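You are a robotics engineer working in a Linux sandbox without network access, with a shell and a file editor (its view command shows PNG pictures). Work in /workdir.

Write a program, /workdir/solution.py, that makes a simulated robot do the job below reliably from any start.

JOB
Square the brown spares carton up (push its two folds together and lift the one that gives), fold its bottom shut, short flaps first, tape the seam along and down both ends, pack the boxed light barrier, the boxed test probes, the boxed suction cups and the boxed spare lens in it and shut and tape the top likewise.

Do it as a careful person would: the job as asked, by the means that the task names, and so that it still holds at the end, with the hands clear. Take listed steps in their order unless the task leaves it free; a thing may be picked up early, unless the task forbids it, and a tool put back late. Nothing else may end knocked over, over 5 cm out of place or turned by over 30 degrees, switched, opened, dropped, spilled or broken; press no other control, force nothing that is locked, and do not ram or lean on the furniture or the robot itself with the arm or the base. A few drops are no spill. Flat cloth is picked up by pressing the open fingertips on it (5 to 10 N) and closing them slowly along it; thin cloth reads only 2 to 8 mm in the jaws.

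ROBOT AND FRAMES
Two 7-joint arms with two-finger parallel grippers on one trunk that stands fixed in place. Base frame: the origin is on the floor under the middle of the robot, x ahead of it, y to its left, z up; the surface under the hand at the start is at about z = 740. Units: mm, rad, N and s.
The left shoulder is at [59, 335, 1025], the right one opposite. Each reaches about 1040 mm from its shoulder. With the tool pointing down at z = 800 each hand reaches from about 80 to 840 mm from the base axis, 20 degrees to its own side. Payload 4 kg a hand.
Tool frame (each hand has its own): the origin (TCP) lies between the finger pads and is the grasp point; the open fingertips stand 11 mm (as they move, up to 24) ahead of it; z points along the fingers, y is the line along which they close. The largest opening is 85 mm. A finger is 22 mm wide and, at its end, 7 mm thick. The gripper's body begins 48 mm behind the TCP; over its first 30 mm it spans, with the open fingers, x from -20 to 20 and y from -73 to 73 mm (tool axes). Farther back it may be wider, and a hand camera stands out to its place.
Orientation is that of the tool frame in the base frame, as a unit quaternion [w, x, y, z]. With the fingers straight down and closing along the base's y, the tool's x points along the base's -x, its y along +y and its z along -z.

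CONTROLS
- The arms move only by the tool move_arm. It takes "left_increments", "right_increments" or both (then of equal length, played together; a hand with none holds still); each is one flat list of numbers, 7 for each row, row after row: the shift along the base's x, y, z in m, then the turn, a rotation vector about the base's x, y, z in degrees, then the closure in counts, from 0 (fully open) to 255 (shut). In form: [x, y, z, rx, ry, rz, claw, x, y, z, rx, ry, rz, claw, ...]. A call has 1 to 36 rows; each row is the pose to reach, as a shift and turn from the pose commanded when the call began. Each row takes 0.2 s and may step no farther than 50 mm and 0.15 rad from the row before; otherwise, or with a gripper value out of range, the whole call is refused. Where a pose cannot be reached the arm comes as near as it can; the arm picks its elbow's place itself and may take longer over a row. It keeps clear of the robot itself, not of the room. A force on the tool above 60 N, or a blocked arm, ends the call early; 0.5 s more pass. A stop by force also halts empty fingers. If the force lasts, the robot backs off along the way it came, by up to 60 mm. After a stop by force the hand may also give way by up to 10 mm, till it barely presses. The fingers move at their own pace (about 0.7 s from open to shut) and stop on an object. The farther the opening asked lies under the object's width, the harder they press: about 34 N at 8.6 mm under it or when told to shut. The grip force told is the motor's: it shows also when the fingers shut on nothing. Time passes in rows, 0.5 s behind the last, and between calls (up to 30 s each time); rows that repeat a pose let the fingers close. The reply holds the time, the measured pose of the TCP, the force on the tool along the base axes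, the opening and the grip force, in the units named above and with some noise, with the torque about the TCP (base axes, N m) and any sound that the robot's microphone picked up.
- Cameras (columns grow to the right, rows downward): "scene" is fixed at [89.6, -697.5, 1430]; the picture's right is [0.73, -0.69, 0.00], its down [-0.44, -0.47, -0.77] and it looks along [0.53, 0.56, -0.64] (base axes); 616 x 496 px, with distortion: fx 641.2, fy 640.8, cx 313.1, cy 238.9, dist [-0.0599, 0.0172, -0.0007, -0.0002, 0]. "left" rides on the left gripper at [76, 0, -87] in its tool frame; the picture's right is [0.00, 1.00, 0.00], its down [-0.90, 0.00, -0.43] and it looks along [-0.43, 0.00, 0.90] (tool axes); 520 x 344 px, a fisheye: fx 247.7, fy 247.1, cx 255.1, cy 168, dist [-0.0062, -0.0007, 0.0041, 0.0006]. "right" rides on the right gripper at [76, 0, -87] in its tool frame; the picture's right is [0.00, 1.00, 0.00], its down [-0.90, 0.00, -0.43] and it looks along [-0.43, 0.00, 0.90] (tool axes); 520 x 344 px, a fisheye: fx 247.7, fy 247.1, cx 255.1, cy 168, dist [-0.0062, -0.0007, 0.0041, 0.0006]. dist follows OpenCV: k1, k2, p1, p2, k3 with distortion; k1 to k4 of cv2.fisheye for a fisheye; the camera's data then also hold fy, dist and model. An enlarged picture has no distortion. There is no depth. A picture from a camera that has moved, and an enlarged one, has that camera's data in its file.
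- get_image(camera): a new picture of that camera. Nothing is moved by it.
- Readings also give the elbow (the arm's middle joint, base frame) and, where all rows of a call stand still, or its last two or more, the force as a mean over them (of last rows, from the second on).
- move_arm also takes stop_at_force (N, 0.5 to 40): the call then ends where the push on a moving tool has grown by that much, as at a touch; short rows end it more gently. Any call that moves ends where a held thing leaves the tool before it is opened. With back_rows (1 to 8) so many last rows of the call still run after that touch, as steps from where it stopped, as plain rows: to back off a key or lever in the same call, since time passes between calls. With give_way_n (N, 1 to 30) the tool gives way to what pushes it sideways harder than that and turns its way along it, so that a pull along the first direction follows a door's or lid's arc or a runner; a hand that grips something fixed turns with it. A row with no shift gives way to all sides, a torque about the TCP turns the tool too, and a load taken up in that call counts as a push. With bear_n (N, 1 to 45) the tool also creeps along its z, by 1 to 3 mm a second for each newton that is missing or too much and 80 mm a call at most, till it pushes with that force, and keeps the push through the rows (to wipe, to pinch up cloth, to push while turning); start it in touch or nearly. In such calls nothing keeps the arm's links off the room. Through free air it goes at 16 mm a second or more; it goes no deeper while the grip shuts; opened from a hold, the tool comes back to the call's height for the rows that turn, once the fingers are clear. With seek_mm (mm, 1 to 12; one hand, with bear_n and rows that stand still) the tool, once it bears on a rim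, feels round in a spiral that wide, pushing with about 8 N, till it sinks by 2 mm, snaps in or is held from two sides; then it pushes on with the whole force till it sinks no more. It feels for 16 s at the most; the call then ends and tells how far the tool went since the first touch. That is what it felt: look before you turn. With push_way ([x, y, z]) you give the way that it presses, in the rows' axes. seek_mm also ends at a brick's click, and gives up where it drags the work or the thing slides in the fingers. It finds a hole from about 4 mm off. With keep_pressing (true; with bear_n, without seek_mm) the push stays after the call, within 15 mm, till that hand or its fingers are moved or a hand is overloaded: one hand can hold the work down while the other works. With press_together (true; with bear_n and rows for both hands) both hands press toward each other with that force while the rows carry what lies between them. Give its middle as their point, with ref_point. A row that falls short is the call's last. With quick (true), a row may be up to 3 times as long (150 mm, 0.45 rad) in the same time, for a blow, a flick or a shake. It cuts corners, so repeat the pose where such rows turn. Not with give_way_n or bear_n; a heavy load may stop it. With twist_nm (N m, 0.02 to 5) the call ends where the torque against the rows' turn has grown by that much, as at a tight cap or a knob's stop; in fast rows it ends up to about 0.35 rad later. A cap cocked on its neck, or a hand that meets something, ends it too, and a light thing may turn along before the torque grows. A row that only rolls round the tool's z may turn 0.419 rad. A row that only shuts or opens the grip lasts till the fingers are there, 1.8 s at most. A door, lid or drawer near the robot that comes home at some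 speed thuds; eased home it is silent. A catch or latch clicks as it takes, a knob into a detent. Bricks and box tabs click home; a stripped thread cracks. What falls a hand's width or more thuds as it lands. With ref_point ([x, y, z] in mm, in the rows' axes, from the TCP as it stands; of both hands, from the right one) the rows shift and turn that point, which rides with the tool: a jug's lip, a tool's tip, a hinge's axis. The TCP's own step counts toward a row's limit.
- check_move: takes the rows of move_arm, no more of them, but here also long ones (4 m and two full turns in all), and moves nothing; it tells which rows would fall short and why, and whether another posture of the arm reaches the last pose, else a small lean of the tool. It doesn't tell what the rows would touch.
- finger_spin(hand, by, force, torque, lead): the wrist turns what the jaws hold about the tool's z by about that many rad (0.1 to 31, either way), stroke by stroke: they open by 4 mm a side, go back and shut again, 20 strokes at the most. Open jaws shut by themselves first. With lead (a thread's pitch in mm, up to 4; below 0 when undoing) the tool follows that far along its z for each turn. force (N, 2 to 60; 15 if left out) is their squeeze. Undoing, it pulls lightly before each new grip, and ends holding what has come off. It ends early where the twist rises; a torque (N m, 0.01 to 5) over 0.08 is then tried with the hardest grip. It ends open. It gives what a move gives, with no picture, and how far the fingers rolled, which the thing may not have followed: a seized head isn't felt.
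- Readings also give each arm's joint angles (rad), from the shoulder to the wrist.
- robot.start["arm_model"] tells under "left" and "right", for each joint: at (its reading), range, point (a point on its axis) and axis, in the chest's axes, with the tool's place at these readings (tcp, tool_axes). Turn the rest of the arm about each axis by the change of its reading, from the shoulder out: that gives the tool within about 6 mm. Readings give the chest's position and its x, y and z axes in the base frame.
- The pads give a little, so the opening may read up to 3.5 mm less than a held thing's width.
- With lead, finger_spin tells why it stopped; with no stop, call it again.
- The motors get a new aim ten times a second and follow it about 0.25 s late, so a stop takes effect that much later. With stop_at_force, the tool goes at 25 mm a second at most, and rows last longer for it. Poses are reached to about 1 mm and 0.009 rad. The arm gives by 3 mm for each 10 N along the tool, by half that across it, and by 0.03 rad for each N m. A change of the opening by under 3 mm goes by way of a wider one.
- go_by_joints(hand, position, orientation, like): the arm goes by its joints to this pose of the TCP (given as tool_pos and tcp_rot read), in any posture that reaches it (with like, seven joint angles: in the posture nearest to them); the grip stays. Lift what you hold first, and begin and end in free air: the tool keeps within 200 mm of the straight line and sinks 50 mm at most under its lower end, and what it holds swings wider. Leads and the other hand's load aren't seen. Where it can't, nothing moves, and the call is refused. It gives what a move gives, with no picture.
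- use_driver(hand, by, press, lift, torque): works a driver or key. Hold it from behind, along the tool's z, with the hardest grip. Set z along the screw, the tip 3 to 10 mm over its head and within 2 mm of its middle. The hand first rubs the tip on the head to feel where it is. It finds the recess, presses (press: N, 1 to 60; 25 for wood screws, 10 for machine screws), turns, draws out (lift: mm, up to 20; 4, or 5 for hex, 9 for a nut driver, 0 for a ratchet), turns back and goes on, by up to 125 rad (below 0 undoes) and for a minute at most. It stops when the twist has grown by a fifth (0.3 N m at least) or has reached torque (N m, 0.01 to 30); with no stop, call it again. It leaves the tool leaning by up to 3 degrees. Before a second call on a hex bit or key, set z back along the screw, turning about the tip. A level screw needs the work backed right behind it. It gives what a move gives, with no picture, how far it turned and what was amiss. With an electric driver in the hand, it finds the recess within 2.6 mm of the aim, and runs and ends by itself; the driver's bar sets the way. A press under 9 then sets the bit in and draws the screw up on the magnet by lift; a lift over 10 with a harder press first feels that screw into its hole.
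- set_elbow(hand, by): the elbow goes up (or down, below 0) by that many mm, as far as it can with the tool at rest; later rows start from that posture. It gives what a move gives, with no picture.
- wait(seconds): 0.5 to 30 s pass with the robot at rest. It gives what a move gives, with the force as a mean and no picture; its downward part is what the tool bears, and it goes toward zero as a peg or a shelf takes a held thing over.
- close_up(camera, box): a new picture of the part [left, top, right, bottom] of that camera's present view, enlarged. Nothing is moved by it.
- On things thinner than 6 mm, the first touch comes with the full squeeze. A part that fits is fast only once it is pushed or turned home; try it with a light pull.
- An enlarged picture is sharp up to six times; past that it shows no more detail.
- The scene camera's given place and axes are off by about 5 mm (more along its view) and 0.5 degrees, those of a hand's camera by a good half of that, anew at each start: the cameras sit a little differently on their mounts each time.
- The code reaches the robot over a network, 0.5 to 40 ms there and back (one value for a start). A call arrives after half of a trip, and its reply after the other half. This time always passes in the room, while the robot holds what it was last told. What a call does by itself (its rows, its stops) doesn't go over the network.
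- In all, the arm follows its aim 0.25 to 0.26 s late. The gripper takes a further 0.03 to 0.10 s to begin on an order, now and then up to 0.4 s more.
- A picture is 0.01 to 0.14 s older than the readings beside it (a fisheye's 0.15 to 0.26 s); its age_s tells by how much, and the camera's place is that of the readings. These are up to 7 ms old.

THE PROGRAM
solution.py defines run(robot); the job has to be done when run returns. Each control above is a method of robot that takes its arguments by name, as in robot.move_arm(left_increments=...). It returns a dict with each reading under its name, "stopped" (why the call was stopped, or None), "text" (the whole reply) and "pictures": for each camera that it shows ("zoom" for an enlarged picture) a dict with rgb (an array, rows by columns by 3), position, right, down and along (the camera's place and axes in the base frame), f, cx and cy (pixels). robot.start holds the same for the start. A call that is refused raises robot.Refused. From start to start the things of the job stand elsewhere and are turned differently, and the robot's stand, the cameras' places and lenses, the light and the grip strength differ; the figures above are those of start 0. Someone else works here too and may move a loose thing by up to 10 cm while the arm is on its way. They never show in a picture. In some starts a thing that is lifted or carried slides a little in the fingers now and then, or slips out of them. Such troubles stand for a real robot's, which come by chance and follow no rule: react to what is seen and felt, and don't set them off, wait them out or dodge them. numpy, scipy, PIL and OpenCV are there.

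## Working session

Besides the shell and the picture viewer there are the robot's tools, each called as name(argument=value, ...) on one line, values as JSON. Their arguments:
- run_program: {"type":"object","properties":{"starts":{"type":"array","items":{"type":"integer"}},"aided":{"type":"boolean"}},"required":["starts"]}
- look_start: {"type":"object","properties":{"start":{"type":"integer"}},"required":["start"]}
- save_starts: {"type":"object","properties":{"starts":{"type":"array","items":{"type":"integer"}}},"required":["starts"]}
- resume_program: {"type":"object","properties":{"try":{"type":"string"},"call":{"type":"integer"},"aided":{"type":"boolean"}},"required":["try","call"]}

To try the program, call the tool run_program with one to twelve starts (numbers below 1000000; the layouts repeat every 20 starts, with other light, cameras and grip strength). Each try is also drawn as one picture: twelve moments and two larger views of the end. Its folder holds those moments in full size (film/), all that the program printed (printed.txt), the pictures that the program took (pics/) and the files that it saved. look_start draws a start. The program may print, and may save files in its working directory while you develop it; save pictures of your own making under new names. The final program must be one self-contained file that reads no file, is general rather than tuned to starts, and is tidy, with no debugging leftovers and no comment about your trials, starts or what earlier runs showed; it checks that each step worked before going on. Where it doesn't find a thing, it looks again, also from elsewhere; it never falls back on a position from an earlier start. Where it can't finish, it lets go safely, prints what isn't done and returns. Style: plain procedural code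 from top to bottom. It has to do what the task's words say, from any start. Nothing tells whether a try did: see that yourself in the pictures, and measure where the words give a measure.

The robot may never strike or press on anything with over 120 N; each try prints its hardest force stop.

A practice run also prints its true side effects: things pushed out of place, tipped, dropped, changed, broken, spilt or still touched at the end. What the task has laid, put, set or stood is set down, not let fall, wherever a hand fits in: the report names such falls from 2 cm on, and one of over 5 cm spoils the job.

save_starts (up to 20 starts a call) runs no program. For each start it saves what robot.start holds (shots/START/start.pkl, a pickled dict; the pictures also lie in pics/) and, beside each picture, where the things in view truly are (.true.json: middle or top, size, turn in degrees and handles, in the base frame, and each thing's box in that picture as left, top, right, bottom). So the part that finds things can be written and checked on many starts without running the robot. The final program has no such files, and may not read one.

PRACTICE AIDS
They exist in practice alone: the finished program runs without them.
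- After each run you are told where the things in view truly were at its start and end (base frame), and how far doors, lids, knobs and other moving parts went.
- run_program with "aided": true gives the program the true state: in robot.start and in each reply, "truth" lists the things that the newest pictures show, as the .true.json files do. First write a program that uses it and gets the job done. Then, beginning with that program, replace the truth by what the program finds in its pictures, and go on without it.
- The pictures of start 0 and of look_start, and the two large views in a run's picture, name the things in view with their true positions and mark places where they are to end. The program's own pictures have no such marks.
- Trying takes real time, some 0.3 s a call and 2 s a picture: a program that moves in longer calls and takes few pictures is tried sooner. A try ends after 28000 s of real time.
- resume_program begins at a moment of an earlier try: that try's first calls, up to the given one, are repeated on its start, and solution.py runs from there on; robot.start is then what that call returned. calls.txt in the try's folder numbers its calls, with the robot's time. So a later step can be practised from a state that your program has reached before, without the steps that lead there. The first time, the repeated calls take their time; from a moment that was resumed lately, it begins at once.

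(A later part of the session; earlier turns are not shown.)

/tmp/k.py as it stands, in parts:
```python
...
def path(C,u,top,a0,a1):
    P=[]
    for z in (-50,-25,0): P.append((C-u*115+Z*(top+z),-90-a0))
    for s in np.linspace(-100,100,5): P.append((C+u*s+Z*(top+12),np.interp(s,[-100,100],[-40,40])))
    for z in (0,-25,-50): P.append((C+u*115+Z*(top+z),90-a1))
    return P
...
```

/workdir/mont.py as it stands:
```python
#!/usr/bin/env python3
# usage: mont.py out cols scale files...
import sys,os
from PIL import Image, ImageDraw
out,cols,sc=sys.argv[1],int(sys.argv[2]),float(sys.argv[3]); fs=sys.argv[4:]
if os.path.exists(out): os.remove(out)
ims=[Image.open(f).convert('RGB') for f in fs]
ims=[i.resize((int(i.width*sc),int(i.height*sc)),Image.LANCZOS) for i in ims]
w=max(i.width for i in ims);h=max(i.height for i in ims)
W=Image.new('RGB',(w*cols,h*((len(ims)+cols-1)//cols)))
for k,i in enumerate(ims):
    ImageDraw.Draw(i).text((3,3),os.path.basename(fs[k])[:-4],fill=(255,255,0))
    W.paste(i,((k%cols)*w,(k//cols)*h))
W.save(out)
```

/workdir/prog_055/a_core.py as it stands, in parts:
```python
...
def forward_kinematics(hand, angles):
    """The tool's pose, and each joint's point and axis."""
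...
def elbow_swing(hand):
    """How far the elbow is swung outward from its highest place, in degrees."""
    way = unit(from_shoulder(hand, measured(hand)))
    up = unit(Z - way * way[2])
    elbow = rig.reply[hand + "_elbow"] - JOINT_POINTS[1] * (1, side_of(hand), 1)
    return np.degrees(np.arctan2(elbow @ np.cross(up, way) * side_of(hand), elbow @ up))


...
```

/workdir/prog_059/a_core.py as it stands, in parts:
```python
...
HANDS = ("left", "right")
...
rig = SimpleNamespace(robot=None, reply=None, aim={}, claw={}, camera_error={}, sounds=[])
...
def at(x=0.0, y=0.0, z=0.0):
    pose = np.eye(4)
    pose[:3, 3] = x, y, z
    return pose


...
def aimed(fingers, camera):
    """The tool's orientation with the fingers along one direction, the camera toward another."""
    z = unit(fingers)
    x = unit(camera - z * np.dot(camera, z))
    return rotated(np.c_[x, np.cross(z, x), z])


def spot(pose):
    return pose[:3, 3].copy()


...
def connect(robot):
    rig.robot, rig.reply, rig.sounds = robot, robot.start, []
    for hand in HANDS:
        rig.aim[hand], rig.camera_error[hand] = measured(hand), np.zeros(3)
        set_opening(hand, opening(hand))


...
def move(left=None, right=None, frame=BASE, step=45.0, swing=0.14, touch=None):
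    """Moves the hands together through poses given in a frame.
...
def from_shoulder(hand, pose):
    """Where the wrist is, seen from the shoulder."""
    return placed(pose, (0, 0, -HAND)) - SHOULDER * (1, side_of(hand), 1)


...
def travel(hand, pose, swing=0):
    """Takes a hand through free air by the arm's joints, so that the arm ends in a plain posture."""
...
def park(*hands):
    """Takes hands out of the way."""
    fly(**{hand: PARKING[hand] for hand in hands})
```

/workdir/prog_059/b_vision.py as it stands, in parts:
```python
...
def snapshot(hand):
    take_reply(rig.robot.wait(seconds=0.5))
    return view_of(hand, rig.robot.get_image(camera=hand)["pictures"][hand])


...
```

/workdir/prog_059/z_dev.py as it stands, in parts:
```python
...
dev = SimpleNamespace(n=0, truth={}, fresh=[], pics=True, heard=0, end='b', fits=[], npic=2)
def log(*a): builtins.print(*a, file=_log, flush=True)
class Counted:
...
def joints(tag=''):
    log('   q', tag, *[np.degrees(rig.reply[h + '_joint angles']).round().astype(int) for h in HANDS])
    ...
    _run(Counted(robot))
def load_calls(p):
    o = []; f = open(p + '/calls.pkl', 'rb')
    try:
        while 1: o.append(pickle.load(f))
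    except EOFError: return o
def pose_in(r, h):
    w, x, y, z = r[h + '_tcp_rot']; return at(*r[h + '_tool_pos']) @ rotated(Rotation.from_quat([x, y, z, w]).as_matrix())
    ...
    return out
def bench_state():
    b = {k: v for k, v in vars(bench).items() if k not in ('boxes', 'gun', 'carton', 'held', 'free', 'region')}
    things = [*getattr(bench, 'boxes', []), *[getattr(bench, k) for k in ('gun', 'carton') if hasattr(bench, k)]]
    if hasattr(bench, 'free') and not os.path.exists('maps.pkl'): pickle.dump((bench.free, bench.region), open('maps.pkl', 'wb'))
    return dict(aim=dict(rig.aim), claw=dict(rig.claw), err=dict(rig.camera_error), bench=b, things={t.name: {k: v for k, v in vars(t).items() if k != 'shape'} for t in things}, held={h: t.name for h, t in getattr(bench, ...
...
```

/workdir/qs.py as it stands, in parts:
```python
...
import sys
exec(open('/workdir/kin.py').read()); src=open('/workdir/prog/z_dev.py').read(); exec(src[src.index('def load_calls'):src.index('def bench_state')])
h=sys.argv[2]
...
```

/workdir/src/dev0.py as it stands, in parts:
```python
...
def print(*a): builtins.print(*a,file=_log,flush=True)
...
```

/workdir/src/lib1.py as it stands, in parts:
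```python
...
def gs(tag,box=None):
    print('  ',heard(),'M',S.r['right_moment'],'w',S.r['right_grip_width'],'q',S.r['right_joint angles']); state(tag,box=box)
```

```bash
cd /workdir; cat > jumps.py <<'EOF'
# usage: jumps.py rundirs : things that changed place between pictures
import sys,pickle,numpy as np,os
def load(p):
    o=[]; f=open(p,'rb')
    try:
        while 1: o.append(pickle.load(f))
    except EOFError: return o
for d in sys.argv[1:]:
    if not os.path.exists(d+'/calls.pkl'): continue
    C=load(d+'/calls.pkl'); last={}; out=[]; near={}
    for c in C:
        n,k,kw,r=c[:4]
        if 'left_tool_pos' in r:
            for name,(p,y,n0) in last.items():
                near[name]=min(near.get(name,1e9),*[np.linalg.norm(np.array(r[h+'_tool_pos'])-p) for h in('left','right')])
        if k!='get_image' or not r.get('truth'): continue
        for t in r['truth']:
            if 'centre' not in t or 'now' in t: continue
            p=np.array(t['centre']); name=t['name']
            if name in last and np.linalg.norm(p-last[name][0])>8 and near.get(name,1e9)>(150 if 'carton' in name else 70) and not('boxed' in name and np.linalg.norm(last[name][0][:2]-[450,-150])<130 and n>200):
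                out.append('%s #%d-%d t%.0f by %s near %.0f'%(name,last[name][2],n,r.get('clock',0),(p-last[name][0]).round(),near.get(name,0)))
            last[name]=(p,t.get('yaw'),n); near[name]=1e9
    if last: print(d,len(C),'; '.join(out))
EOF
python3 jumps.py runs/*; ls runs | wc -l; df -h . | tail -1; nproc
```

```text
runs/050_start24 392 cream tape roll #6-6 t0 by [270. -10.   0.] near 1000000000; cream tape roll #6-8 t0 by [-270.   10.    0.] near 429; cream tape roll #8-8 t0 by [270. -10.   0.] near 1000000000; cream tape roll #11-11 t0 by [-270.   10.    0.] near 1000000000; cream tape roll #11-13 t0 by [270. -10.   0.] near 428; cream tape roll #13-13 t0 by [-270.   10.    0.] near 1000000000; brown tape roll #18-18 t0 by [220.   0.   0.] near 1000000000; brown tape roll #18-24 t0 by [-220.    0.    0.] near 258; brown tape roll #24-24 t0 by [220.   0.   0.] near 1000000000; cream tape roll #13-24 t0 by [270. -10.   0.] near 428; cream tape roll #24-29 t0 by [-270.   10.    0.] near 202; cream tape roll #29-29 t0 by [270. -10.   0.] near 1000000000; brown tape roll #24-29 t0 by [-220.    0.    0.] near 258; brown tape roll #29-29 t0 by [220.   0.   0.] near 1000000000; brown tape roll #29-35 t0 by [-220.    0.    0.] near 258; cream tape roll #29-35 t0 by [-270.   10.    0.] near 251; cream tape roll #35-35 t0 by [270. -10.   0.] near 1000000000; brown tape roll #35-35 t0 by [220.   0.   0.] near 1000000000; cream tape roll #35-48 t0 by [-270.   10.    0.] near 346; cream tape roll #48-63 t0 by [270. -10.   0.] near 229; cream tape roll #63-63 t0 by [-270.   10.    0.] near 1000000000; brown spares carton #100-105 t0 by [ 4. 16. -7.] near 334; red tape gun #161-188 t0 by [-28. 511. 119.] near 146; cream tape roll #63-188 t0 by [270. -10.   0.] near 243; red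 tape gun #188-200 t0 by [  32. -511. -369.] near 178; brown tape roll #35-200 t0 by [-220.    0.    0.] near 254; brown tape roll #200-200 t0 by [220.   0.   0.] near 1000000000; cream tape roll #188-251 t0 by [-270.   10.    0.] near 318; cream tape roll #251-273 t0 by [270. -10.   0.] near 197; cream tape roll #273-273 t0 by [-270.   10.    0.] near 1000000000; cream tape roll #273-295 t0 by [270. -10.   0.] near 172; cream tape roll #295-295 t0 by [-270.   10.    0.] near 1000000000; cream tape roll #295-317 t0 by [270. -10.   0.] near 242; cream tape roll #317-317 t0 by [-270.   10.    0.] near 1000000000; cream tape roll #363-363 t0 by [270. -10.   0.] near 1000000000; brown tape roll #200-370 t0 by [-220.    0.    0.] near 348; brown tape roll #370-370 t0 by [220.   0.   0.] near 1000000000; cream tape roll #363-370 t0 by [-270.   10.    0.] near 402; cream tape roll #370-370 t0 by [270. -10.   0.] near 1000000000; brown tape roll #370-377 t0 by [-220.    0.    0.] near 255; brown tape roll #377-377 t0 by [220.   0.   0.] near 1000000000; cream tape roll #370-377 t0 by [-270.   10.    0.] near 402; cream tape roll #377-377 t0 by [270. -10.   0.] near 1000000000; red tape gun #377-392 t0 by [ 35. 262. -33.] near 79; cream tape roll #377-392 t0 by [-270.   10.    0.] near 401; cream tape roll #392-392 t0 by [270. -10.   0.] near 1000000000
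runs/050_start41 193 cream tape roll #8-11 t0 by [270. -10.   0.] near 405; cream tape roll #11-11 t0 by [-270.   10.    0.] near 1000000000; cream tape roll #11-13 t0 by [270. -10.   0.] near 405; cream tape roll #13-13 t0 by [-270.   10.    0.] near 1000000000; brown tape roll #18-18 t0 by [220.   0.   0.] near 1000000000; brown tape roll #18-24 t0 by [-220.    0.    0.] near 257; brown tape roll #24-24 t0 by [220.   0.   0.] near 1000000000; cream tape roll #13-24 t0 by [270. -10.   0.] near 405; cream tape roll #24-24 t0 by [-270.   10.    0.] near 1000000000; cream tape roll #24-29 t0 by [270. -10.   0.] near 205; cream tape roll #29-29 t0 by [-270.   10.    0.] near 1000000000; brown tape roll #24-29 t0 by [-220.    0.    0.] near 257; brown tape roll #29-29 t0 by [220.   0.   0.] near 1000000000; brown tape roll #29-35 t0 by [-220.    0.    0.] near 257; cream tape roll #29-35 t0 by [270. -10.   0.] near 251; cream tape roll #35-35 t0 by [-270.   10.    0.] near 1000000000; brown tape roll #35-35 t0 by [220.   0.   0.] near 1000000000; cream tape roll #63-63 t0 by [270. -10.   0.] near 1000000000; cream tape roll #63-78 t0 by [-270.   10.    0.] near 196; cream tape roll #78-78 t0 by [270. -10.   0.] near 1000000000; brown spares carton #115-120 t0 by [ 7. 12. -6.] near 339; red tape gun #179-193 t0 by [-55. 458.  54.] near 84
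runs/050_start42 439 cream tape roll #7-10 t0 by [270. -10.   0.] near 420; cream tape roll #10-10 t0 by [-270.   10.    0.] near 1000000000; cream tape roll #10-12 t0 by [270. -10.   0.] near 420; cream tape roll #12-12 t0 by [-270.   10.    0.] near 1000000000; brown tape roll #17-17 t0 by [220.   0.   0.] near 1000000000; brown tape roll #17-23 t0 by [-220.    0.    0.] near 262; brown tape roll #23-23 t0 by [220.   0.   0.] near 1000000000; cream tape roll #12-23 t0 by [270. -10.   0.] near 420; cream tape roll #23-28 t0 by [-270.   10.    0.] near 332; brown tape roll #23-28 t0 by [-220.    0.    0.] near 262; brown tape roll #28-28 t0 by [220.   0.   0.] near 1000000000; cream tape roll #28-28 t0 by [270. -10.   0.] near 1000000000; brown tape roll #28-34 t0 by [-220.    0.    0.] near 262; cream tape roll #28-34 t0 by [-270.   10.    0.] near 381; brown tape roll #34-34 t0 by [220.   0.   0.] near 1000000000; cream tape roll #49-49 t0 by [270. -10.   0.] near 1000000000; brown spares carton #88-93 t0 by [ 5. 14. -8.] near 338; red tape gun #185-197 t0 by [  81. -483. -367.] near 176; brown tape roll #34-197 t0 by [-220.    0.    0.] near 256; cream tape roll #250-250 t0 by [-270.   10.    0.] near 1000000000; cream tape roll #273-273 t0 by [270. -10.   0.] near 1000000000; cream tape roll #296-318 t0 by [-270.   10.    0.] near 208; cream tape roll #318-318 t0 by [270. -10.   0.] near 1000000000; cream tape roll #318-364 t0 by [-270.   10.    0.] near 174; brown tape roll #371-371 t0 by [220.   0.   0.] near 1000000000; brown tape roll #371-378 t0 by [-220.    0.    0.] near 256; brown tape roll #378-378 t0 by [220.   0.   0.] near 1000000000; cream tape roll #378-405 t0 by [270. -10.   0.] near 306; cream tape roll #405-405 t0 by [-270.   10.    0.] near 1000000000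; red tape gun #405-417 t0 by [  54. -494. -295.] near 177; brown tape roll #378-417 t0 by [-220.    0.    0.] near 255; brown tape roll #417-417 t0 by [220.   0.   0.] near 1000000000; cream tape roll #405-417 t0 by [270. -10.   0.] near 437; cream tape roll #417-425 t0 by [-270.   10.    0.] near 387; cream tape roll #425-425 t0 by [270. -10.   0.] near 1000000000; cream tape roll #425-431 t0 by [-270.   10.    0.] near 419; brown tape roll #417-431 t0 by [-220.    0.    0.] near 412; cream tape roll #431-431 t0 by [270. -10.   0.] near 1000000000; cream tape roll #431-437 t0 by [-270.   10.    0.] near 418; cream tape roll #437-437 t0 by [270. -10.   0.] near 1000000000
runs/050_start48 59 cream tape roll #6-6 t0 by [270. -10.   0.] near 1000000000; cream tape roll #6-8 t0 by [-270.   10.    0.] near 440; cream tape roll #8-8 t0 by [270. -10.   0.] near 1000000000; cream tape roll #11-11 t0 by [-270.   10.    0.] near 1000000000; cream tape roll #11-13 t0 by [270. -10.   0.] near 440; cream tape roll #13-13 t0 by [-270.   10.    0.] near 1000000000; brown tape roll #18-18 t0 by [220.   0.   0.] near 1000000000; brown tape roll #18-24 t0 by [-220.    0.    0.] near 256; brown tape roll #24-24 t0 by [220.   0.   0.] near 1000000000; cream tape roll #13-24 t0 by [270. -10.   0.] near 440; cream tape roll #24-29 t0 by [-270.   10.    0.] near 252; brown tape roll #24-29 t0 by [-220.    0.    0.] near 256; cream tape roll #29-29 t0 by [270. -10.   0.] near 1000000000; brown tape roll #29-29 t0 by [220.   0.   0.] near 1000000000; brown tape roll #29-35 t0 by [-220.    0.    0.] near 256; brown tape roll #35-35 t0 by [220.   0.   0.] near 1000000000; cream tape roll #29-35 t0 by [-270.   10.    0.] near 320; cream tape roll #35-35 t0 by [270. -10.   0.] near 1000000000; cream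 tape roll #35-44 t0 by [-270.   10.    0.] near 392; cream tape roll #51-51 t0 by [270. -10.   0.] near 1000000000; cream tape roll #51-59 t0 by [-270.   10.    0.] near 329; cream tape roll #59-59 t0 by [270. -10.   0.] near 1000000000; brown tape roll #35-59 t0 by [-220.    0.    0.] near 257
runs/050_start54 163 brown tape roll #6-6 t0 by [220.   0.   0.] near 1000000000; brown tape roll #6-8 t0 by [-220.    0.    0.] near 445; brown tape roll #8-8 t0 by [220.   0.   0.] near 1000000000; brown tape roll #13-18 t0 by [-220.    0.    0.] near 337; brown tape roll #18-18 t0 by [220.   0.   0.] near 1000000000; brown tape roll #18-24 t0 by [-220.    0.    0.] near 260; brown tape roll #24-24 t0 by [220.   0.   0.] near 1000000000; brown tape roll #24-29 t0 by [-220.    0.    0.] near 260; brown tape roll #29-29 t0 by [220.   0.   0.] near 1000000000; cream tape roll #29-29 t0 by [-270.   10.    0.] near 1000000000; brown tape roll #29-35 t0 by [-220.    0.    0.] near 260; brown tape roll #35-35 t0 by [220.   0.   0.] near 1000000000; cream tape roll #29-49 t0 by [270. -10.   0.] near 330; cream tape roll #49-49 t0 by [-270.   10.    0.] near 1000000000; brown spares carton #86-91 t0 by [ 6. 13. -8.] near 336; red tape gun #161-164 t0 by [133. -49.  -2.] near 162
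runs/051_start42 41 red tape gun #157-159 t0 by [-24.  84.  -1.] near 126; red tape gun #182-190 t0 by [ 126. -462.  -74.] near 110
runs/052_start42 30 
runs/053_start42 29 
runs/054_start42 27 
runs/056_start17 228 cream tape roll #5-5 t0 by [270. -10.   0.] near 1000000000; cream tape roll #5-7 t0 by [-270.   10.    0.] near 420; cream tape roll #7-7 t0 by [270. -10.   0.] near 1000000000; brown tape roll #17-17 t0 by [220.   0.   0.] near 1000000000; brown tape roll #17-22 t0 by [-220.    0.    0.] near 258; brown tape roll #22-22 t0 by [220.   0.   0.] near 1000000000; brown tape roll #22-26 t0 by [-220.    0.    0.] near 258; brown tape roll #26-26 t0 by [220.   0.   0.] near 1000000000; cream tape roll #26-26 t0 by [-270.   10.    0.] near 1000000000; brown tape roll #26-31 t0 by [-220.    0.    0.] near 258; cream tape roll #26-31 t0 by [270. -10.   0.] near 350; brown tape roll #31-31 t0 by [220.   0.   0.] near 1000000000; cream tape roll #37-37 t0 by [-270.   10.    0.] near 1000000000; cream tape roll #37-42 t0 by [270. -10.   0.] near 365; cream tape roll #55-55 t0 by [-270.   10.    0.] near 1000000000; cream tape roll #55-72 t0 by [270. -10.   0.] near 387; brown spares carton #93-98 t0 by [10.  9. -7.] near 335; red tape gun #159-182 t0 by [ 25. 476. 136.] near 150; red tape gun #182-194 t0 by [ -22. -477. -384.] near 174; brown tape roll #31-194 t0 by [-220.    0.    0.] near 246; brown tape roll #194-194 t0 by [220.   0.   0.] near 1000000000
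runs/056_start19 377 cream tape roll #11-11 t0 by [270. -10.   0.] near 1000000000; cream tape roll #11-13 t0 by [-270.   10.    0.] near 442; cream tape roll #13-13 t0 by [270. -10.   0.] near 1000000000; brown tape roll #17-17 t0 by [220.   0.   0.] near 1000000000; brown tape roll #17-22 t0 by [-220.    0.    0.] near 256; brown tape roll #22-22 t0 by [220.   0.   0.] near 1000000000; cream tape roll #13-22 t0 by [-270.   10.    0.] near 442; cream tape roll #22-22 t0 by [270. -10.   0.] near 1000000000; cream tape roll #22-26 t0 by [-270.   10.    0.] near 349; brown tape roll #22-26 t0 by [-220.    0.    0.] near 256; brown tape roll #26-26 t0 by [220.   0.   0.] near 1000000000; cream tape roll #26-26 t0 by [270. -10.   0.] near 1000000000; brown tape roll #26-31 t0 by [-220.    0.    0.] near 256; brown tape roll #31-31 t0 by [220.   0.   0.] near 1000000000; cream tape roll #26-31 t0 by [-270.   10.    0.] near 397; cream tape roll #56-56 t0 by [270. -10.   0.] near 1000000000; brown tape roll #31-56 t0 by [-220.    0.    0.] near 256; cream tape roll #56-67 t0 by [-270.   10.    0.] near 255; cream tape roll #67-67 t0 by [270. -10.   0.] near 1000000000; cream tape roll #67-87 t0 by [-270.   10.    0.] near 377; brown spares carton #108-113 t0 by [ 7. 11. -6.] near 336; red tape gun #185-197 t0 by [ 131. -426. -383.] near 173; cream tape roll #242-242 t0 by [270. -10.   0.] near 1000000000; cream tape roll #242-263 t0 by [-270.   10.    0.] near 289; cream tape roll #263-263 t0 by [270. -10.   0.] near 1000000000; cream tape roll #263-284 t0 by [-270.   10.    0.] near 272; cream tape roll #284-284 t0 by [270. -10.   0.] near 1000000000; cream tape roll #304-304 t0 by [-270.   10.    0.] near 1000000000; brown tape roll #354-354 t0 by [220.   0.   0.] near 1000000000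; brown tape roll #354-359 t0 by [-220.    0.    0.] near 249; brown tape roll #359-359 t0 by [220.   0.   0.] near 1000000000; brown tape roll #359-377 t0 by [-220.    0.    0.] near 285; brown tape roll #377-377 t0 by [220.   0.   0.] near 1000000000
runs/056_start41 372 cream tape roll #7-11 t0 by [270. -10.   0.] near 405; cream tape roll #11-11 t0 by [-270.   10.    0.] near 1000000000; cream tape roll #11-13 t0 by [270. -10.   0.] near 405; cream tape roll #13-13 t0 by [-270.   10.    0.] near 1000000000; brown tape roll #17-17 t0 by [220.   0.   0.] near 1000000000; brown tape roll #17-22 t0 by [-220.    0.    0.] near 257; brown tape roll #22-22 t0 by [220.   0.   0.] near 1000000000; cream tape roll #13-22 t0 by [270. -10.   0.] near 405; cream tape roll #22-22 t0 by [-270.   10.    0.] near 1000000000; cream tape roll #22-26 t0 by [270. -10.   0.] near 208; cream tape roll #26-26 t0 by [-270.   10.    0.] near 1000000000; brown tape roll #22-26 t0 by [-220.    0.    0.] near 257; brown tape roll #26-26 t0 by [220.   0.   0.] near 1000000000; brown tape roll #26-31 t0 by [-220.    0.    0.] near 257; cream tape roll #26-31 t0 by [270. -10.   0.] near 249; cream tape roll #31-31 t0 by [-270.   10.    0.] near 1000000000; brown tape roll #31-31 t0 by [220.   0.   0.] near 1000000000; cream tape roll #56-56 t0 by [270. -10.   0.] near 1000000000; cream tape roll #56-70 t0 by [-270.   10.    0.] near 196; cream tape roll #70-70 t0 by [270. -10.   0.] near 1000000000; brown spares carton #103-108 t0 by [ 4. 11. -6.] near 338; red tape gun #155-180 t0 by [-75. 524. 131.] near 86; red tape gun #180-196 t0 by [  85. -535. -378.] near 173; brown tape roll #31-196 t0 by [-220.    0.    0.] near 254; cream tape roll #180-241 t0 by [-270.   10.    0.] near 194; cream tape roll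 #241-241 t0 by [270. -10.   0.] near 1000000000; cream tape roll #241-262 t0 by [-270.   10.    0.] near 164; cream tape roll #262-283 t0 by [270. -10.   0.] near 229; cream tape roll #283-283 t0 by [-270.   10.    0.] near 1000000000; cream tape roll #303-303 t0 by [270. -10.   0.] near 1000000000; cream tape roll #303-347 t0 by [-270.   10.    0.] near 262; cream tape roll #347-347 t0 by [270. -10.   0.] near 1000000000; brown tape roll #353-353 t0 by [220.   0.   0.] near 1000000000; cream tape roll #347-353 t0 by [-270.   10.    0.] near 424; cream tape roll #353-353 t0 by [270. -10.   0.] near 1000000000; brown tape roll #353-358 t0 by [-220.    0.    0.] near 236; brown tape roll #358-358 t0 by [220.   0.   0.] near 1000000000; cream tape roll #353-358 t0 by [-270.   10.    0.] near 424; cream tape roll #358-358 t0 by [270. -10.   0.] near 1000000000; brown tape roll #358-375 t0 by [-220.    0.    0.] near 336; brown tape roll #375-375 t0 by [220.   0.   0.] near 1000000000; cream tape roll #358-375 t0 by [-270.   10.    0.] near 424; cream tape roll #375-375 t0 by [270. -10.   0.] near 1000000000
< truncated lines 13-17 >
...000000; cream tape roll #26-26 t0 by [270. -10.   0.] near 1000000000; brown tape roll #26-31 t0 by [-220.    0.    0.] near 256; brown tape roll #31-31 t0 by [220.   0.   0.] near 1000000000; cream tape roll #26-31 t0 by [-270.   10.    0.] near 398; cream tape roll #56-56 t0 by [270. -10.   0.] near 1000000000; brown tape roll #31-56 t0 by [-220.    0.    0.] near 256; cream tape roll #56-67 t0 by [-270.   10.    0.] near 252; cream tape roll #67-67 t0 by [270. -10.   0.] near 1000000000; cream tape roll #67-87 t0 by [-270.   10.    0.] near 375; brown spares carton #108-113 t0 by [ 5. 12. -6.] near 336; red tape gun #162-167 t0 by [  3. -49.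  21.] near 100; red tape gun #193-205 t0 by [ 119. -425. -383.] near 175; cream tape roll #257-257 t0 by [270. -10.   0.] near 1000000000; cream tape roll #257-265 t0 by [-270.   10.    0.] near 331; cream tape roll #268-268 t0 by [270. -10.   0.] near 1000000000; cream tape roll #268-272 t0 by [-270.   10.    0.] near 371; cream tape roll #272-272 t0 by [270. -10.   0.] near 1000000000; cream tape roll #272-277 t0 by [-270.   10.    0.] near 366; cream tape roll #277-277 t0 by [270. -10.   0.] near 1000000000; cream tape roll #277-298 t0 by [-270.   10.    0.] near 289; cream tape roll #298-298 t0 by [270. -10.   0.] near 1000000000; cream tape roll #298-319 t0 by [-270.   10.    0.] near 270; cream tape roll #319-319 t0 by [270. -10.   0.] near 1000000000; cream tape roll #339-339 t0 by [-270.   10.    0.] near 1000000000; brown tape roll #389-389 t0 by [220.   0.   0.] near 1000000000; brown tape roll #389-394 t0 by [-220.    0.    0.] near 251; brown tape roll #394-394 t0 by [220.   0.   0.] near 1000000000; brown tape roll #394-399 t0 by [-220.    0.    0.] near 333; brown tape roll #399-399 t0 by [220.   0.   0.] near 1000000000; cream tape roll #339-428 t0 by [270. -10.   0.] near 191; cream tape roll #428-428 t0 by [-270.   10.    0.] near 1000000000; red tape gun #428-440 t0 by [ 115. -441. -313.] near 175; brown tape roll #399-440 t0 by [-220.    0.    0.] near 250; brown tape roll #440-440 t0 by [220.   0.   0.] near 1000000000; cream tape roll #428-440 t0 by [270. -10.   0.] near 440; cream tape roll #440-440 t0 by [-270.   10.    0.] near 1000000000; brown tape roll #452-458 t0 by [-220.    0.    0.] near 449
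runs/059_start41 438 cream tape roll #7-11 t0 by [270. -10.   0.] near 405; cream tape roll #11-11 t0 by [-270.   10.    0.] near 1000000000; cream tape roll #11-13 t0 by [270. -10.   0.] near 406; cream tape roll #13-13 t0 by [-270.   10.    0.] near 1000000000; brown tape roll #17-17 t0 by [220.   0.   0.] near 1000000000; brown tape roll #17-22 t0 by [-220.    0.    0.] near 256; brown tape roll #22-22 t0 by [220.   0.   0.] near 1000000000; cream tape roll #13-22 t0 by [270. -10.   0.] near 406; cream tape roll #22-22 t0 by [-270.   10.    0.] near 1000000000; cream tape roll #22-26 t0 by [270. -10.   0.] near 207; cream tape roll #26-26 t0 by [-270.   10.    0.] near 1000000000; brown tape roll #22-26 t0 by [-220.    0.    0.] near 256; brown tape roll #26-26 t0 by [220.   0.   0.] near 1000000000; brown tape roll #26-31 t0 by [-220.    0.    0.] near 257; cream tape roll #26-31 t0 by [270. -10.   0.] near 249; cream tape roll #31-31 t0 by [-270.   10.    0.] near 1000000000; brown tape roll #31-31 t0 by [220.   0.   0.] near 1000000000; cream tape roll #56-56 t0 by [270. -10.   0.] near 1000000000; cream tape roll #56-70 t0 by [-270.   10.    0.] near 195; cream tape roll #70-70 t0 by [270. -10.   0.] near 1000000000; brown spares carton #103-108 t0 by [ 3.  9. -6.] near 338; red tape gun #157-162 t0 by [66. 57. 23.] near 108; cream tape roll #191-191 t0 by [-270.   10.    0.] near 1000000000; red tape gun #191-203 t0 by [  79. -518. -383.] near 179; brown tape roll #31-203 t0 by [-220.    0.    0.] near 253; cream tape roll #255-255 t0 by [270. -10.   0.] near 1000000000; cream tape roll #255-276 t0 by [-270.   10.    0.] near 163; cream tape roll #276-297 t0 by [270. -10.   0.] near 230; cream tape roll #297-297 t0 by [-270.   10.    0.] near 1000000000; cream tape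 roll #317-317 t0 by [270. -10.   0.] near 1000000000; cream tape roll #317-361 t0 by [-270.   10.    0.] near 262; cream tape roll #361-361 t0 by [270. -10.   0.] near 1000000000; brown tape roll #367-367 t0 by [220.   0.   0.] near 1000000000; cream tape roll #361-367 t0 by [-270.   10.    0.] near 428; cream tape roll #367-367 t0 by [270. -10.   0.] near 1000000000; brown tape roll #367-372 t0 by [-220.    0.    0.] near 252; brown tape roll #372-372 t0 by [220.   0.   0.] near 1000000000; cream tape roll #367-372 t0 by [-270.   10.    0.] near 428; cream tape roll #372-372 t0 by [270. -10.   0.] near 1000000000; brown tape roll #372-377 t0 by [-220.    0.    0.] near 366; brown tape roll #377-377 t0 by [220.   0.   0.] near 1000000000; cream tape roll #372-377 t0 by [-270.   10.    0.] near 428; cream tape roll #377-377 t0 by [270. -10.   0.] near 1000000000; cream tape roll #406-406 t0 by [-270.   10.    0.] near 1000000000; red tape gun #406-418 t0 by [  62. -542. -313.] near 174; brown tape roll #377-418 t0 by [-220.    0.    0.] near 252; brown tape roll #418-418 t0 by [220.   0.   0.] near 1000000000; cream tape roll #406-418 t0 by [270. -10.   0.] near 407; cream tape roll #418-418 t0 by [-270.   10.    0.] near 1000000000; cream tape roll #425-425 t0 by [270. -10.   0.] near 1000000000; cream tape roll #425-430 t0 by [-270.   10.    0.] near 420; cream tape roll #430-430 t0 by [270. -10.   0.] near 1000000000; cream tape roll #430-436 t0 by [-270.   10.    0.] near 415; cream tape roll #436-436 t0 by [270. -10.   0.] near 1000000000; brown tape roll #418-436 t0 by [-220.    0.    0.] near 411
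runs/059_start48 416 cream tape roll #5-5 t0 by [270. -10.   0.] near 1000000000; cream tape roll #5-7 t0 by [-270.   10.    0.] near 441; cream tape roll #7-7 t0 by [270. -10.   0.] near 1000000000; cream tape roll #11-11 t0 by [-270.   10.    0.] near 1000000000; cream tape roll #11-13 t0 by [270. -10.   0.] near 440; cream tape roll #13-13 t0 by [-270.   10.    0.] near 1000000000; brown tape roll #17-17 t0 by [220.   0.   0.] near 1000000000; brown tape roll #17-22 t0 by [-220.    0.    0.] near 257; brown tape roll #22-22 t0 by [220.   0.   0.] near 1000000000; cream tape roll #13-22 t0 by [270. -10.   0.] near 440; cream tape roll #22-26 t0 by [-270.   10.    0.] near 253; brown tape roll #22-26 t0 by [-220.    0.    0.] near 257; cream tape roll #26-26 t0 by [270. -10.   0.] near 1000000000; brown tape roll #26-26 t0 by [220.   0.   0.] near 1000000000; brown tape roll #26-31 t0 by [-220.    0.    0.] near 257; brown tape roll #31-31 t0 by [220.   0.   0.] near 1000000000; cream tape roll #26-31 t0 by [-270.   10.    0.] near 319; cream tape roll #31-31 t0 by [270. -10.   0.] near 1000000000; cream tape roll #31-38 t0 by [-270.   10.    0.] near 392; cream tape roll #44-44 t0 by [270. -10.   0.] near 1000000000; cream tape roll #58-72 t0 by [-270.   10.    0.] near 226; brown tape roll #31-72 t0 by [-220.    0.    0.] near 257; cream tape roll #86-86 t0 by [270. -10.   0.] near 1000000000; cream tape roll #86-100 t0 by [-270.   10.    0.] near 211; brown spares carton #121-126 t0 by [ 5.  8. -6.] near 339; red tape gun #175-180 t0 by [107.   6.  17.] near 132; cream tape roll #112-207 t0 by [270. -10.   0.] near 298; red tape gun #207-219 t0 by [  22. -463. -384.] near 180; cream tape roll #207-271 t0 by [-270.   10.    0.] near 332; cream tape roll #271-271 t0 by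 [270. -10.   0.] near 1000000000; cream tape roll #292-313 t0 by [-270.   10.    0.] near 228; cream tape roll #313-313 t0 by [270. -10.   0.] near 1000000000; brown tape roll #313-313 t0 by [220.   0.   0.] near 1000000000; cream tape roll #313-333 t0 by [-270.   10.    0.] near 239; cream tape roll #333-333 t0 by [270. -10.   0.] near 1000000000; cream tape roll #333-377 t0 by [-270.   10.    0.] near 211; cream tape roll #377-377 t0 by [270. -10.   0.] near 1000000000; brown tape roll #313-383 t0 by [-220.    0.    0.] near 346; brown tape roll #383-383 t0 by [220.   0.   0.] near 1000000000; cream tape roll #377-383 t0 by [-270.   10.    0.] near 448; cream tape roll #383-383 t0 by [270. -10.   0.] near 1000000000; brown tape roll #383-388 t0 by [-220.    0.    0.] near 251; brown tape roll #388-388 t0 by [220.   0.   0.] near 1000000000; cream tape roll #383-388 t0 by [-270.   10.    0.] near 448; cream tape roll #388-388 t0 by [270. -10.   0.] near 1000000000; red tape gun #388-393 t0 by [ 73.  14. -46.] near 73; brown tape roll #393-393 t0 by [-220.    0.    0.] near 1000000000; cream tape roll #388-393 t0 by [-270.   10.    0.] near 447; cream tape roll #393-393 t0 by [270. -10.   0.] near 1000000000; cream tape roll #393-416 t0 by [-270.   10.    0.] near 352; cream tape roll #416-416 t0 by [270. -10.   0.] near 1000000000
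runs/059_start54 469 brown tape roll #5-5 t0 by [220.   0.   0.] near 1000000000; brown tape roll #5-7 t0 by [-220.    0.    0.] near 445; brown tape roll #7-7 t0 by [220.   0.   0.] near 1000000000; brown tape roll #13-17 t0 by [-220.    0.    0.] near 336; brown tape roll #17-17 t0 by [220.   0.   0.] near 1000000000; brown tape roll #17-22 t0 by [-220.    0.    0.] near 259; brown tape roll #22-22 t0 by [220.   0.   0.] near 1000000000; brown tape roll #22-26 t0 by [-220.    0.    0.] near 259; brown tape roll #26-26 t0 by [220.   0.   0.] near 1000000000; cream tape roll #26-26 t0 by [-270.   10.    0.] near 1000000000; brown tape roll #26-31 t0 by [-220.    0.    0.] near 259; brown tape roll #31-31 t0 by [220.   0.   0.] near 1000000000; cream tape roll #26-42 t0 by [270. -10.   0.] near 332; cream tape roll #42-42 t0 by [-270.   10.    0.] near 1000000000; brown spares carton #75-80 t0 by [ 9. 15. -8.] near 336; red tape gun #142-147 t0 by [149. -45.  20.] near 182; red tape gun #173-187 t0 by [ -21. -421. -383.] near 176; brown tape roll #31-187 t0 by [-220.    0.    0.] near 214; cream tape roll #252-252 t0 by [270. -10.   0.] near 1000000000; brown tape roll #200-252 t0 by [220.   0.   0.] near 359; brown tape roll #252-252 t0 by [-220.    0.    0.] near 1000000000; cream tape roll #252-273 t0 by [-270.   10.    0.] near 216; cream tape roll #273-273 t0 by [270. -10.   0.] near 1000000000; brown tape roll #252-273 t0 by [220.   0.   0.] near 387; brown tape roll #273-273 t0 by [-220.    0.    0.] near 1000000000; cream tape roll #314-314 t0 by [-270.   10.    0.] near 1000000000; brown tape roll #273-314 t0 by [220.   0.   0.] near 387; brown tape roll #314-314 t0 by [-220.    0.    0.] near 1000000000; brown tape roll #364-364 t0 by [220.   0.   0.] near 1000000000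; brown tape roll #364-377 t0 by [-220.    0.    0.] near 217; brown tape roll #377-377 t0 by [220.   0.   0.] near 1000000000; brown tape roll #377-382 t0 by [-220.    0.    0.] near 216; brown tape roll #382-382 t0 by [220.   0.   0.] near 1000000000; red tape gun #382-387 t0 by [113. -35. -46.] near 127; brown tape roll #387-387 t0 by [-220.    0.    0.] near 1000000000; brown tape roll #387-394 t0 by [220.   0.   0.] near 312; brown tape roll #394-394 t0 by [-220.    0.    0.] near 1000000000; cream tape roll #314-424 t0 by [270. -10.   0.] near 280; red tape gun #424-436 t0 by [ -35. -444. -312.] near 174; brown tape roll #436-436 t0 by [220.   0.   0.] near 1000000000; brown tape roll #436-449 t0 by [-220.    0.    0.] near 216; brown tape roll #449-449 t0 by [220.   0.   0.] near 1000000000; cream tape roll #456-456 t0 by [-270.   10.    0.] near 1000000000; cream tape roll #456-461 t0 by [270. -10.   0.] near 408; cream tape roll #461-461 t0 by [-270.   10.    0.] near 1000000000; brown tape roll #467-467 t0 by [-220.    0.    0.] near 1000000000
runs/059_start9 412 cream tape roll #5-5 t0 by [270. -10.   0.] near 1000000000; cream tape roll #5-7 t0 by [-270.   10.    0.] near 423; cream tape roll #7-7 t0 by [270. -10.   0.] near 1000000000; cream tape roll #11-11 t0 by [-270.   10.    0.] near 1000000000; cream tape roll #11-13 t0 by [270. -10.   0.] near 419; cream tape roll #13-13 t0 by [-270.   10.    0.] near 1000000000; brown tape roll #17-17 t0 by [220.   0.   0.] near 1000000000; cream tape roll #13-17 t0 by [270. -10.   0.] near 419; brown tape roll #17-22 t0 by [-220.    0.    0.] near 258; brown tape roll #22-22 t0 by [220.   0.   0.] near 1000000000; cream tape roll #22-22 t0 by [-270.   10.    0.] near 1000000000; cream tape roll #22-26 t0 by [270. -10.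   0.] near 263; brown tape roll #22-26 t0 by [-220.    0.    0.] near 258; brown tape roll #26-26 t0 by [220.   0.   0.] near 1000000000; cream tape roll #26-26 t0 by [-270.   10.    0.] near 1000000000; brown tape roll #26-31 t0 by [-220.    0.    0.] near 258; brown tape roll #31-31 t0 by [220.   0.   0.] near 1000000000; cream tape roll #26-31 t0 by [270. -10.   0.] near 335; cream tape roll #31-31 t0 by [-270.   10.    0.] near 1000000000; cream tape roll #37-37 t0 by [270. -10.   0.] near 1000000000; cream tape roll #42-42 t0 by [-270.   10.    0.] near 1000000000; cream tape roll #42-56 t0 by [270. -10.   0.] near 317; cream tape roll #56-56 t0 by [-270.   10.    0.] near 1000000000; cream tape roll #70-70 t0 by [270. -10.   0.] near 1000000000; cream tape roll #84-84 t0 by [-270.   10.    0.] near 1000000000; cream tape roll #97-97 t0 by [270. -10.   0.] near 1000000000; cream tape roll #97-114 t0 by [-270.   10.    0.] near 388; brown spares carton #135-140 t0 by [ 6.  8. -6.] near 336; red tape gun #189-194 t0 by [127. 104.  22.] near 170; cream tape roll #126-223 t0 by [270. -10.   0.] near 265; red tape gun #223-235 t0 by [  23. -567. -382.] near 177; brown tape roll #31-235 t0 by [-220.    0.    0.] near 252; brown tape roll #235-235 t0 by [220.   0.   0.] near 1000000000; cream tape roll #288-288 t0 by [-270.   10.    0.] near 1000000000; cream tape roll #309-309 t0 by [270. -10.   0.] near 1000000000; cream tape roll #309-330 t0 by [-270.   10.    0.] near 282; cream tape roll #330-330 t0 by [270. -10.   0.] near 1000000000; cream tape roll #350-350 t0 by [-270.   10.    0.] near 1000000000; cream tape roll #394-394 t0 by [270. -10.   0.] near 1000000000; brown tape roll #235-400 t0 by [-220.    0.    0.] near 345; brown tape roll #400-400 t0 by [220.   0.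   0.] near 1000000000; brown tape roll #400-406 t0 by [-220.    0.    0.] near 253; brown tape roll #406-406 t0 by [220.   0.   0.] near 1000000000; brown tape roll #411-411 t0 by [-220.    0.    0.] near 1000000000; brown tape roll #411-412 t0 by [220.   0.   0.] near 1000000000; brown tape roll #412-412 t0 by [-220.    0.    0.] near 1000000000
85
/dev/vda        252G  1.8G   80G   3% /
2
```

```bash
cd /workdir; sed -i "s/if 'centre' not in t or 'now' in t: continue/if 'centre' not in t or 'now' in t or 'roll' in t['name'] or t['centre'][2]>790: continue/; s/if last: print(d,len(C),'; '.join(out))/if out: print(d,len(C),'; '.join(out)[:300])/" jumps.py; python3 jumps.py runs/* | head -30
```

```text
runs/050_start24 392 brown spares carton #100-105 t0 by [ 4. 16. -7.] near 334
runs/050_start41 193 brown spares carton #115-120 t0 by [ 7. 12. -6.] near 339
runs/050_start42 439 brown spares carton #88-93 t0 by [ 5. 14. -8.] near 338
runs/050_start54 163 brown spares carton #86-91 t0 by [ 6. 13. -8.] near 336
runs/056_start17 228 brown spares carton #93-98 t0 by [10.  9. -7.] near 335
runs/056_start19 377 brown spares carton #108-113 t0 by [ 7. 11. -6.] near 336
runs/056_start41 372 brown spares carton #103-108 t0 by [ 4. 11. -6.] near 338
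runs/056_start9 228 brown spares carton #155-160 t0 by [ 4. 10. -6.] near 336
runs/059_start17 443 brown spares carton #93-98 t0 by [ 8. 11. -7.] near 337
runs/059_start19 460 brown spares carton #108-113 t0 by [ 5. 12. -6.] near 336
runs/059_start41 438 brown spares carton #103-108 t0 by [ 3.  9. -6.] near 338
runs/059_start48 416 brown spares carton #121-126 t0 by [ 5.  8. -6.] near 339
runs/059_start54 469 brown spares carton #75-80 t0 by [ 9. 15. -8.] near 336
runs/059_start9 412 brown spares carton #135-140 t0 by [ 6.  8. -6.] near 336
```

```bash
cd /workdir; cat > first.py <<'EOF'
import sys,pickle,numpy as np,os,json,glob
exec(open('jumps.py').read().split("for d in")[0])
for d in sys.argv[1:]:
    if not os.path.exists(d+'/calls.pkl'): continue
    st=int(d.split('start')[1]); T={}
    for f in glob.glob(f'shots/{st%20}/pics/*.true.json'):
        for t in json.load(open(f))['things']:
            if 'centre' in t and 'now' not in t and 'roll' not in t['name']: T[t['name']]=np.array(t['centre'])
    seen={}
    for c in load(d+'/calls.pkl')[:30]:
        for t in (c[3].get('truth') or []):
            if t['name'] in T and t['name'] not in seen: seen[t['name']]=(c[0],(np.array(t['centre'])-T[t['name']]).round())
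    if seen: print(d,len(seen),[(k[-10:],n,list(v)) for k,(n,v) in seen.items() if np.abs(v).max()>3][:3])
EOF
python3 first.py runs/05[069]* runs/04[0-9]* | cut -c1-260
```

```text
runs/050_start24 6 []
runs/050_start41 7 []
runs/050_start42 6 []
runs/050_start48 6 []
runs/050_start54 7 []
runs/056_start17 8 []
runs/056_start19 5 []
runs/056_start41 7 []
runs/056_start9 5 []
runs/059_start17 8 []
runs/059_start19 5 []
runs/059_start41 7 []
runs/059_start48 6 []
runs/059_start54 7 []
runs/059_start9 5 []
```

```bash
cd /workdir; cat > prog/x1.py <<'EOF'

def run(robot):
    dev.aided = True
    connect(Counted(robot))
    move(**{hand: at(z=1130 - spot(rig.aim[hand])[2]) @ rig.aim[hand] for hand in HANDS})
    park("right")
    for p, g, c in (((330, 330, 1200), (-0.5, -1, -0.1), Z), ((330, 200, 1330), (-0.9, -0.6, -0.9), Z)):
        try:
            travel("left", at(*p) @ aimed(g, c), 20)
        except Failure as e: log(e)
        snapshot("left"); joints()
EOF
./mk.sh a_core.py b_vision.py c_steps.py z_dev.py x1.py
cat > e1.py <<'EOF'
exec(open('/workdir/kin.py').read()); src=open('/workdir/prog/z_dev.py').read(); exec(src[src.index('def load_calls'):src.index('def bench_state')])
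for d in sorted(glob.glob('/workdir/runs/059*')):
    C=[c for c in load_calls(d) if 'right_tool_pos' in c[3] and c[0]>300]
    c=max(C,key=lambda c:from_shoulder('right',pose_in(c[3],'right'))[1]-3*pose_in(c[3],'right')[2,3]*(pose_in(c[3],'right')[1,3]>0)+1e5*(pose_in(c[3],'right')[1,3]>0))
    r=c[3]; rig.reply=r; P=forward_kinematics('right',r['right_joint angles'])[1]
    print(d[-7:],c[0],np.degrees(r['right_joint angles']).round(),'sw %.0f'%elbow_swing('right'),'elbow',P[3].round(),'wrist',P[5].round(), r['chest position'])
EOF
python3 e1.py
```

```text
start17 408 [ -91.  -50. -156.   93.   52.   66.  -72.] sw -19 elbow [  47.   -4. 1291.] wrist [ 169.  168. 1058.] [-0.2, 0.1, 1024.8]
start19 425 [ -92.  -50. -161.   96.   58.   66.  -78.] sw -15 elbow [  53.   -8. 1296.] wrist [ 153.  157. 1047.] [-0.4, 0.1, 1024.7]
start41 403 [ -91.  -51. -157.   93.   54.   66.  -74.] sw -18 elbow [  48.   -2. 1289.] wrist [ 165.  169. 1052.] [-0.5, 0.0, 1025.0]
start48 415 [ -90.  -52. -153.   89.   47.   66.  -67.] sw -22 elbow [  43.    2. 1283.] wrist [ 181.  182. 1065.] [0.2, -0.1, 1024.9]
start54 421 [ -91.  -56. -153.   78.   43.   72.  -61.] sw -23 elbow [  46.   22. 1256.] wrist [ 184.  229. 1064.] [-0.4, 0.0, 1024.9]
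_start9 378 [ 18.  28.  -1. 111.   1.  41. -12.] sw 1 elbow [ 251. -273. 1395.] wrist [ 443. -195. 1159.] [-0.1, -0.1, 1024.6]
```

run_program(starts=[48], aided=true)

```text
start 48: the program ran to its end; ended at 17 s after 13 calls; force stops 0; side effects: none; picture: runs/060_start48/film.png
truly, at the start (base frame, mm): brown spares carton middle [469.0, -130.0, 742.0], turned -92.0 degrees; boxed light barrier middle [409.0, 35.0, 756.0], turned -21.0 degrees; brown spares carton inside top [425.0, -128.0, 813.0], turned -92.0 degrees; boxed test probes middle [627.0, 47.0, 753.0], turned 72.0 degrees; boxed suction cups middle [296.0, 20.0, 757.0], turned -165.0 degrees; boxed spare lens middle [431.0, 135.0, 760.0], turned 132.0 degrees; brown spares carton back wall middle [464.0, -269.0, 751.0], turned to 178.0 degrees (shut 90.0, open 0.0); brown spares carton back bottom flap middle [377.0, -266.0, 751.0], turned to 0.0 degrees (shut 90.0, open 0.0); brown spares carton back top flap middle [550.0, -273.0, 751.0], turned to 0.0 degrees (shut 90.0, open 0.0); cream tape roll middle [330.0, 310.0, 764.0], turned -90.0 degrees; red tape gun middle [439.0, -516.0, 769.0], turned 10.0 degrees; brown spares carton front bottom flap middle [383.0, -126.0, 742.0], turned to 0.0 degrees (shut 90.0, open 0.0); cream tape roll middle [600.0, 300.0, 764.0], turned -90.0 degrees; brown spares carton left wall middle [470.0, -100.0, 748.0], turned to 2.0 degrees (shut 90.0, open 0.0); brown spares carton front top flap middle [555.0, -133.0, 742.0], turned to 0.0 degrees (shut 90.0, open 0.0); brown spares carton left bottom flap middle [388.0, -96.0, 748.0], turned to 0.0 degrees (shut 90.0, open 0.0)
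truly, at the end (base frame, mm): brown spares carton middle [469.0, -130.0, 742.0], turned -92.0 degrees; boxed light barrier middle [409.0, 35.0, 756.0], turned -21.0 degrees; brown spares carton inside top [425.0, -128.0, 813.0], turned -92.0 degrees; boxed test probes middle [627.0, 47.0, 753.0], turned 72.0 degrees; boxed suction cups middle [296.0, 20.0, 757.0], turned -165.0 degrees; boxed spare lens middle [431.0, 135.0, 760.0], turned 132.0 degrees; red tape gun middle [439.0, -516.0, 769.0], turned 10.0 degrees; brown tape roll middle [360.0, -710.0, 764.0], turned -90.0 degrees; brown tape roll middle [580.0, -710.0, 764.0], turned -90.0 degrees; brown spares carton back wall middle [464.0, -269.0, 751.0], turned to 178.0 degrees (shut 90.0, open 0.0)
truly, parts that move: brown spares carton back wall turns from 90 (shut) to 0 (open) degrees: 178 at the start, 178 to 178 on the way, 178 at the end; brown spares carton back bottom flap turns from 90 (shut) to 0 (open) degrees: 0 at the start, 0 to 0 on the way, 0 at the end; brown spares carton back top flap turns from 90 (shut) to 0 (open) degrees: 0 at the start, 0 to 0 on the way, 0 at the end; brown spares carton front bottom flap turns from 90 (shut) to 0 (open) degrees: 0 at the start, 0 to 0 on the way, 0 at the end; brown spares carton left wall turns from 90 (shut) to 0 (open) degrees: 2 at the start, 2 to 2 on the way, 2 at the end; brown spares carton front top flap turns from 90 (shut) to 0 (open) degrees: 0 at the start, 0 to 0 on the way, 0 at the end; brown spares carton left bottom flap turns from 90 (shut) to 0 (open) degrees: 0 at the start, 0 to 0 on the way, 0 at the end
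```

```bash
cd /workdir; cat runs/060_start48/log.txt; ./mont.py v/a.png 2 1.3 $(ls runs/060_start48/pics/*.png | tail -2)
```

```text
   q  [-70  51 -70  87 -31 110 107] [-29  14  -2  76   1  89  27]
   REFUSED left [-25.  34. -70.  42. -25. 134.  86.] it found no way there; nothing moved
   q  [-70  51 -70  87 -31 110 107] [-29  14  -2  76   1  89  27]
   REFUSED left [-20.  30. -52.  42. -33. 137.  93.] it found no way there; nothing moved
   q  [-70  51 -70  87 -31 110 107] [-29  14  -2  76   1  89  27]
   REFUSED left [-13.  27. -31.  42. -41. 141. 101.] it found no way there; nothing moved
   q  [-70  51 -70  87 -31 110 107] [-29  14  -2  76   1  89  27]
   stop: left hand out of reach, approached as far as the arm can: row 5 (row 5: joint 6 at its end (1 is at the shoulder); short by 16.0 mm and 0.07 rad) F [ 0.8 -1.   1. ] [-0.8  0.6 -0.4]
   stop: left hand out of reach, approached as far as the arm can: row 1 (row 1: joint 6 at its end (1 is at the shoulder); short by 14.0 mm and 0.07 rad) F [ 0.4 -0.1  0.1] [-0.5 -0.4  0.6]
   stop: left hand out of reach, approached as far as the arm can: row 1 (row 1: joint 6 at its end (1 is at the shoulder); short by 13.0 mm and 0.07 rad) F [-1.   0.   0.2] [ 0.3 -0.1  0.7]
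left hand out of reach, approached as far as the arm can: row 1 (row 1: joint 6 at its end (1 is at the shoulder); short by 13.0 mm and 0.07 rad)
   q  [ -37   56 -116   57    0  118   63] [-29  14  -2  76   1  89  27]
```

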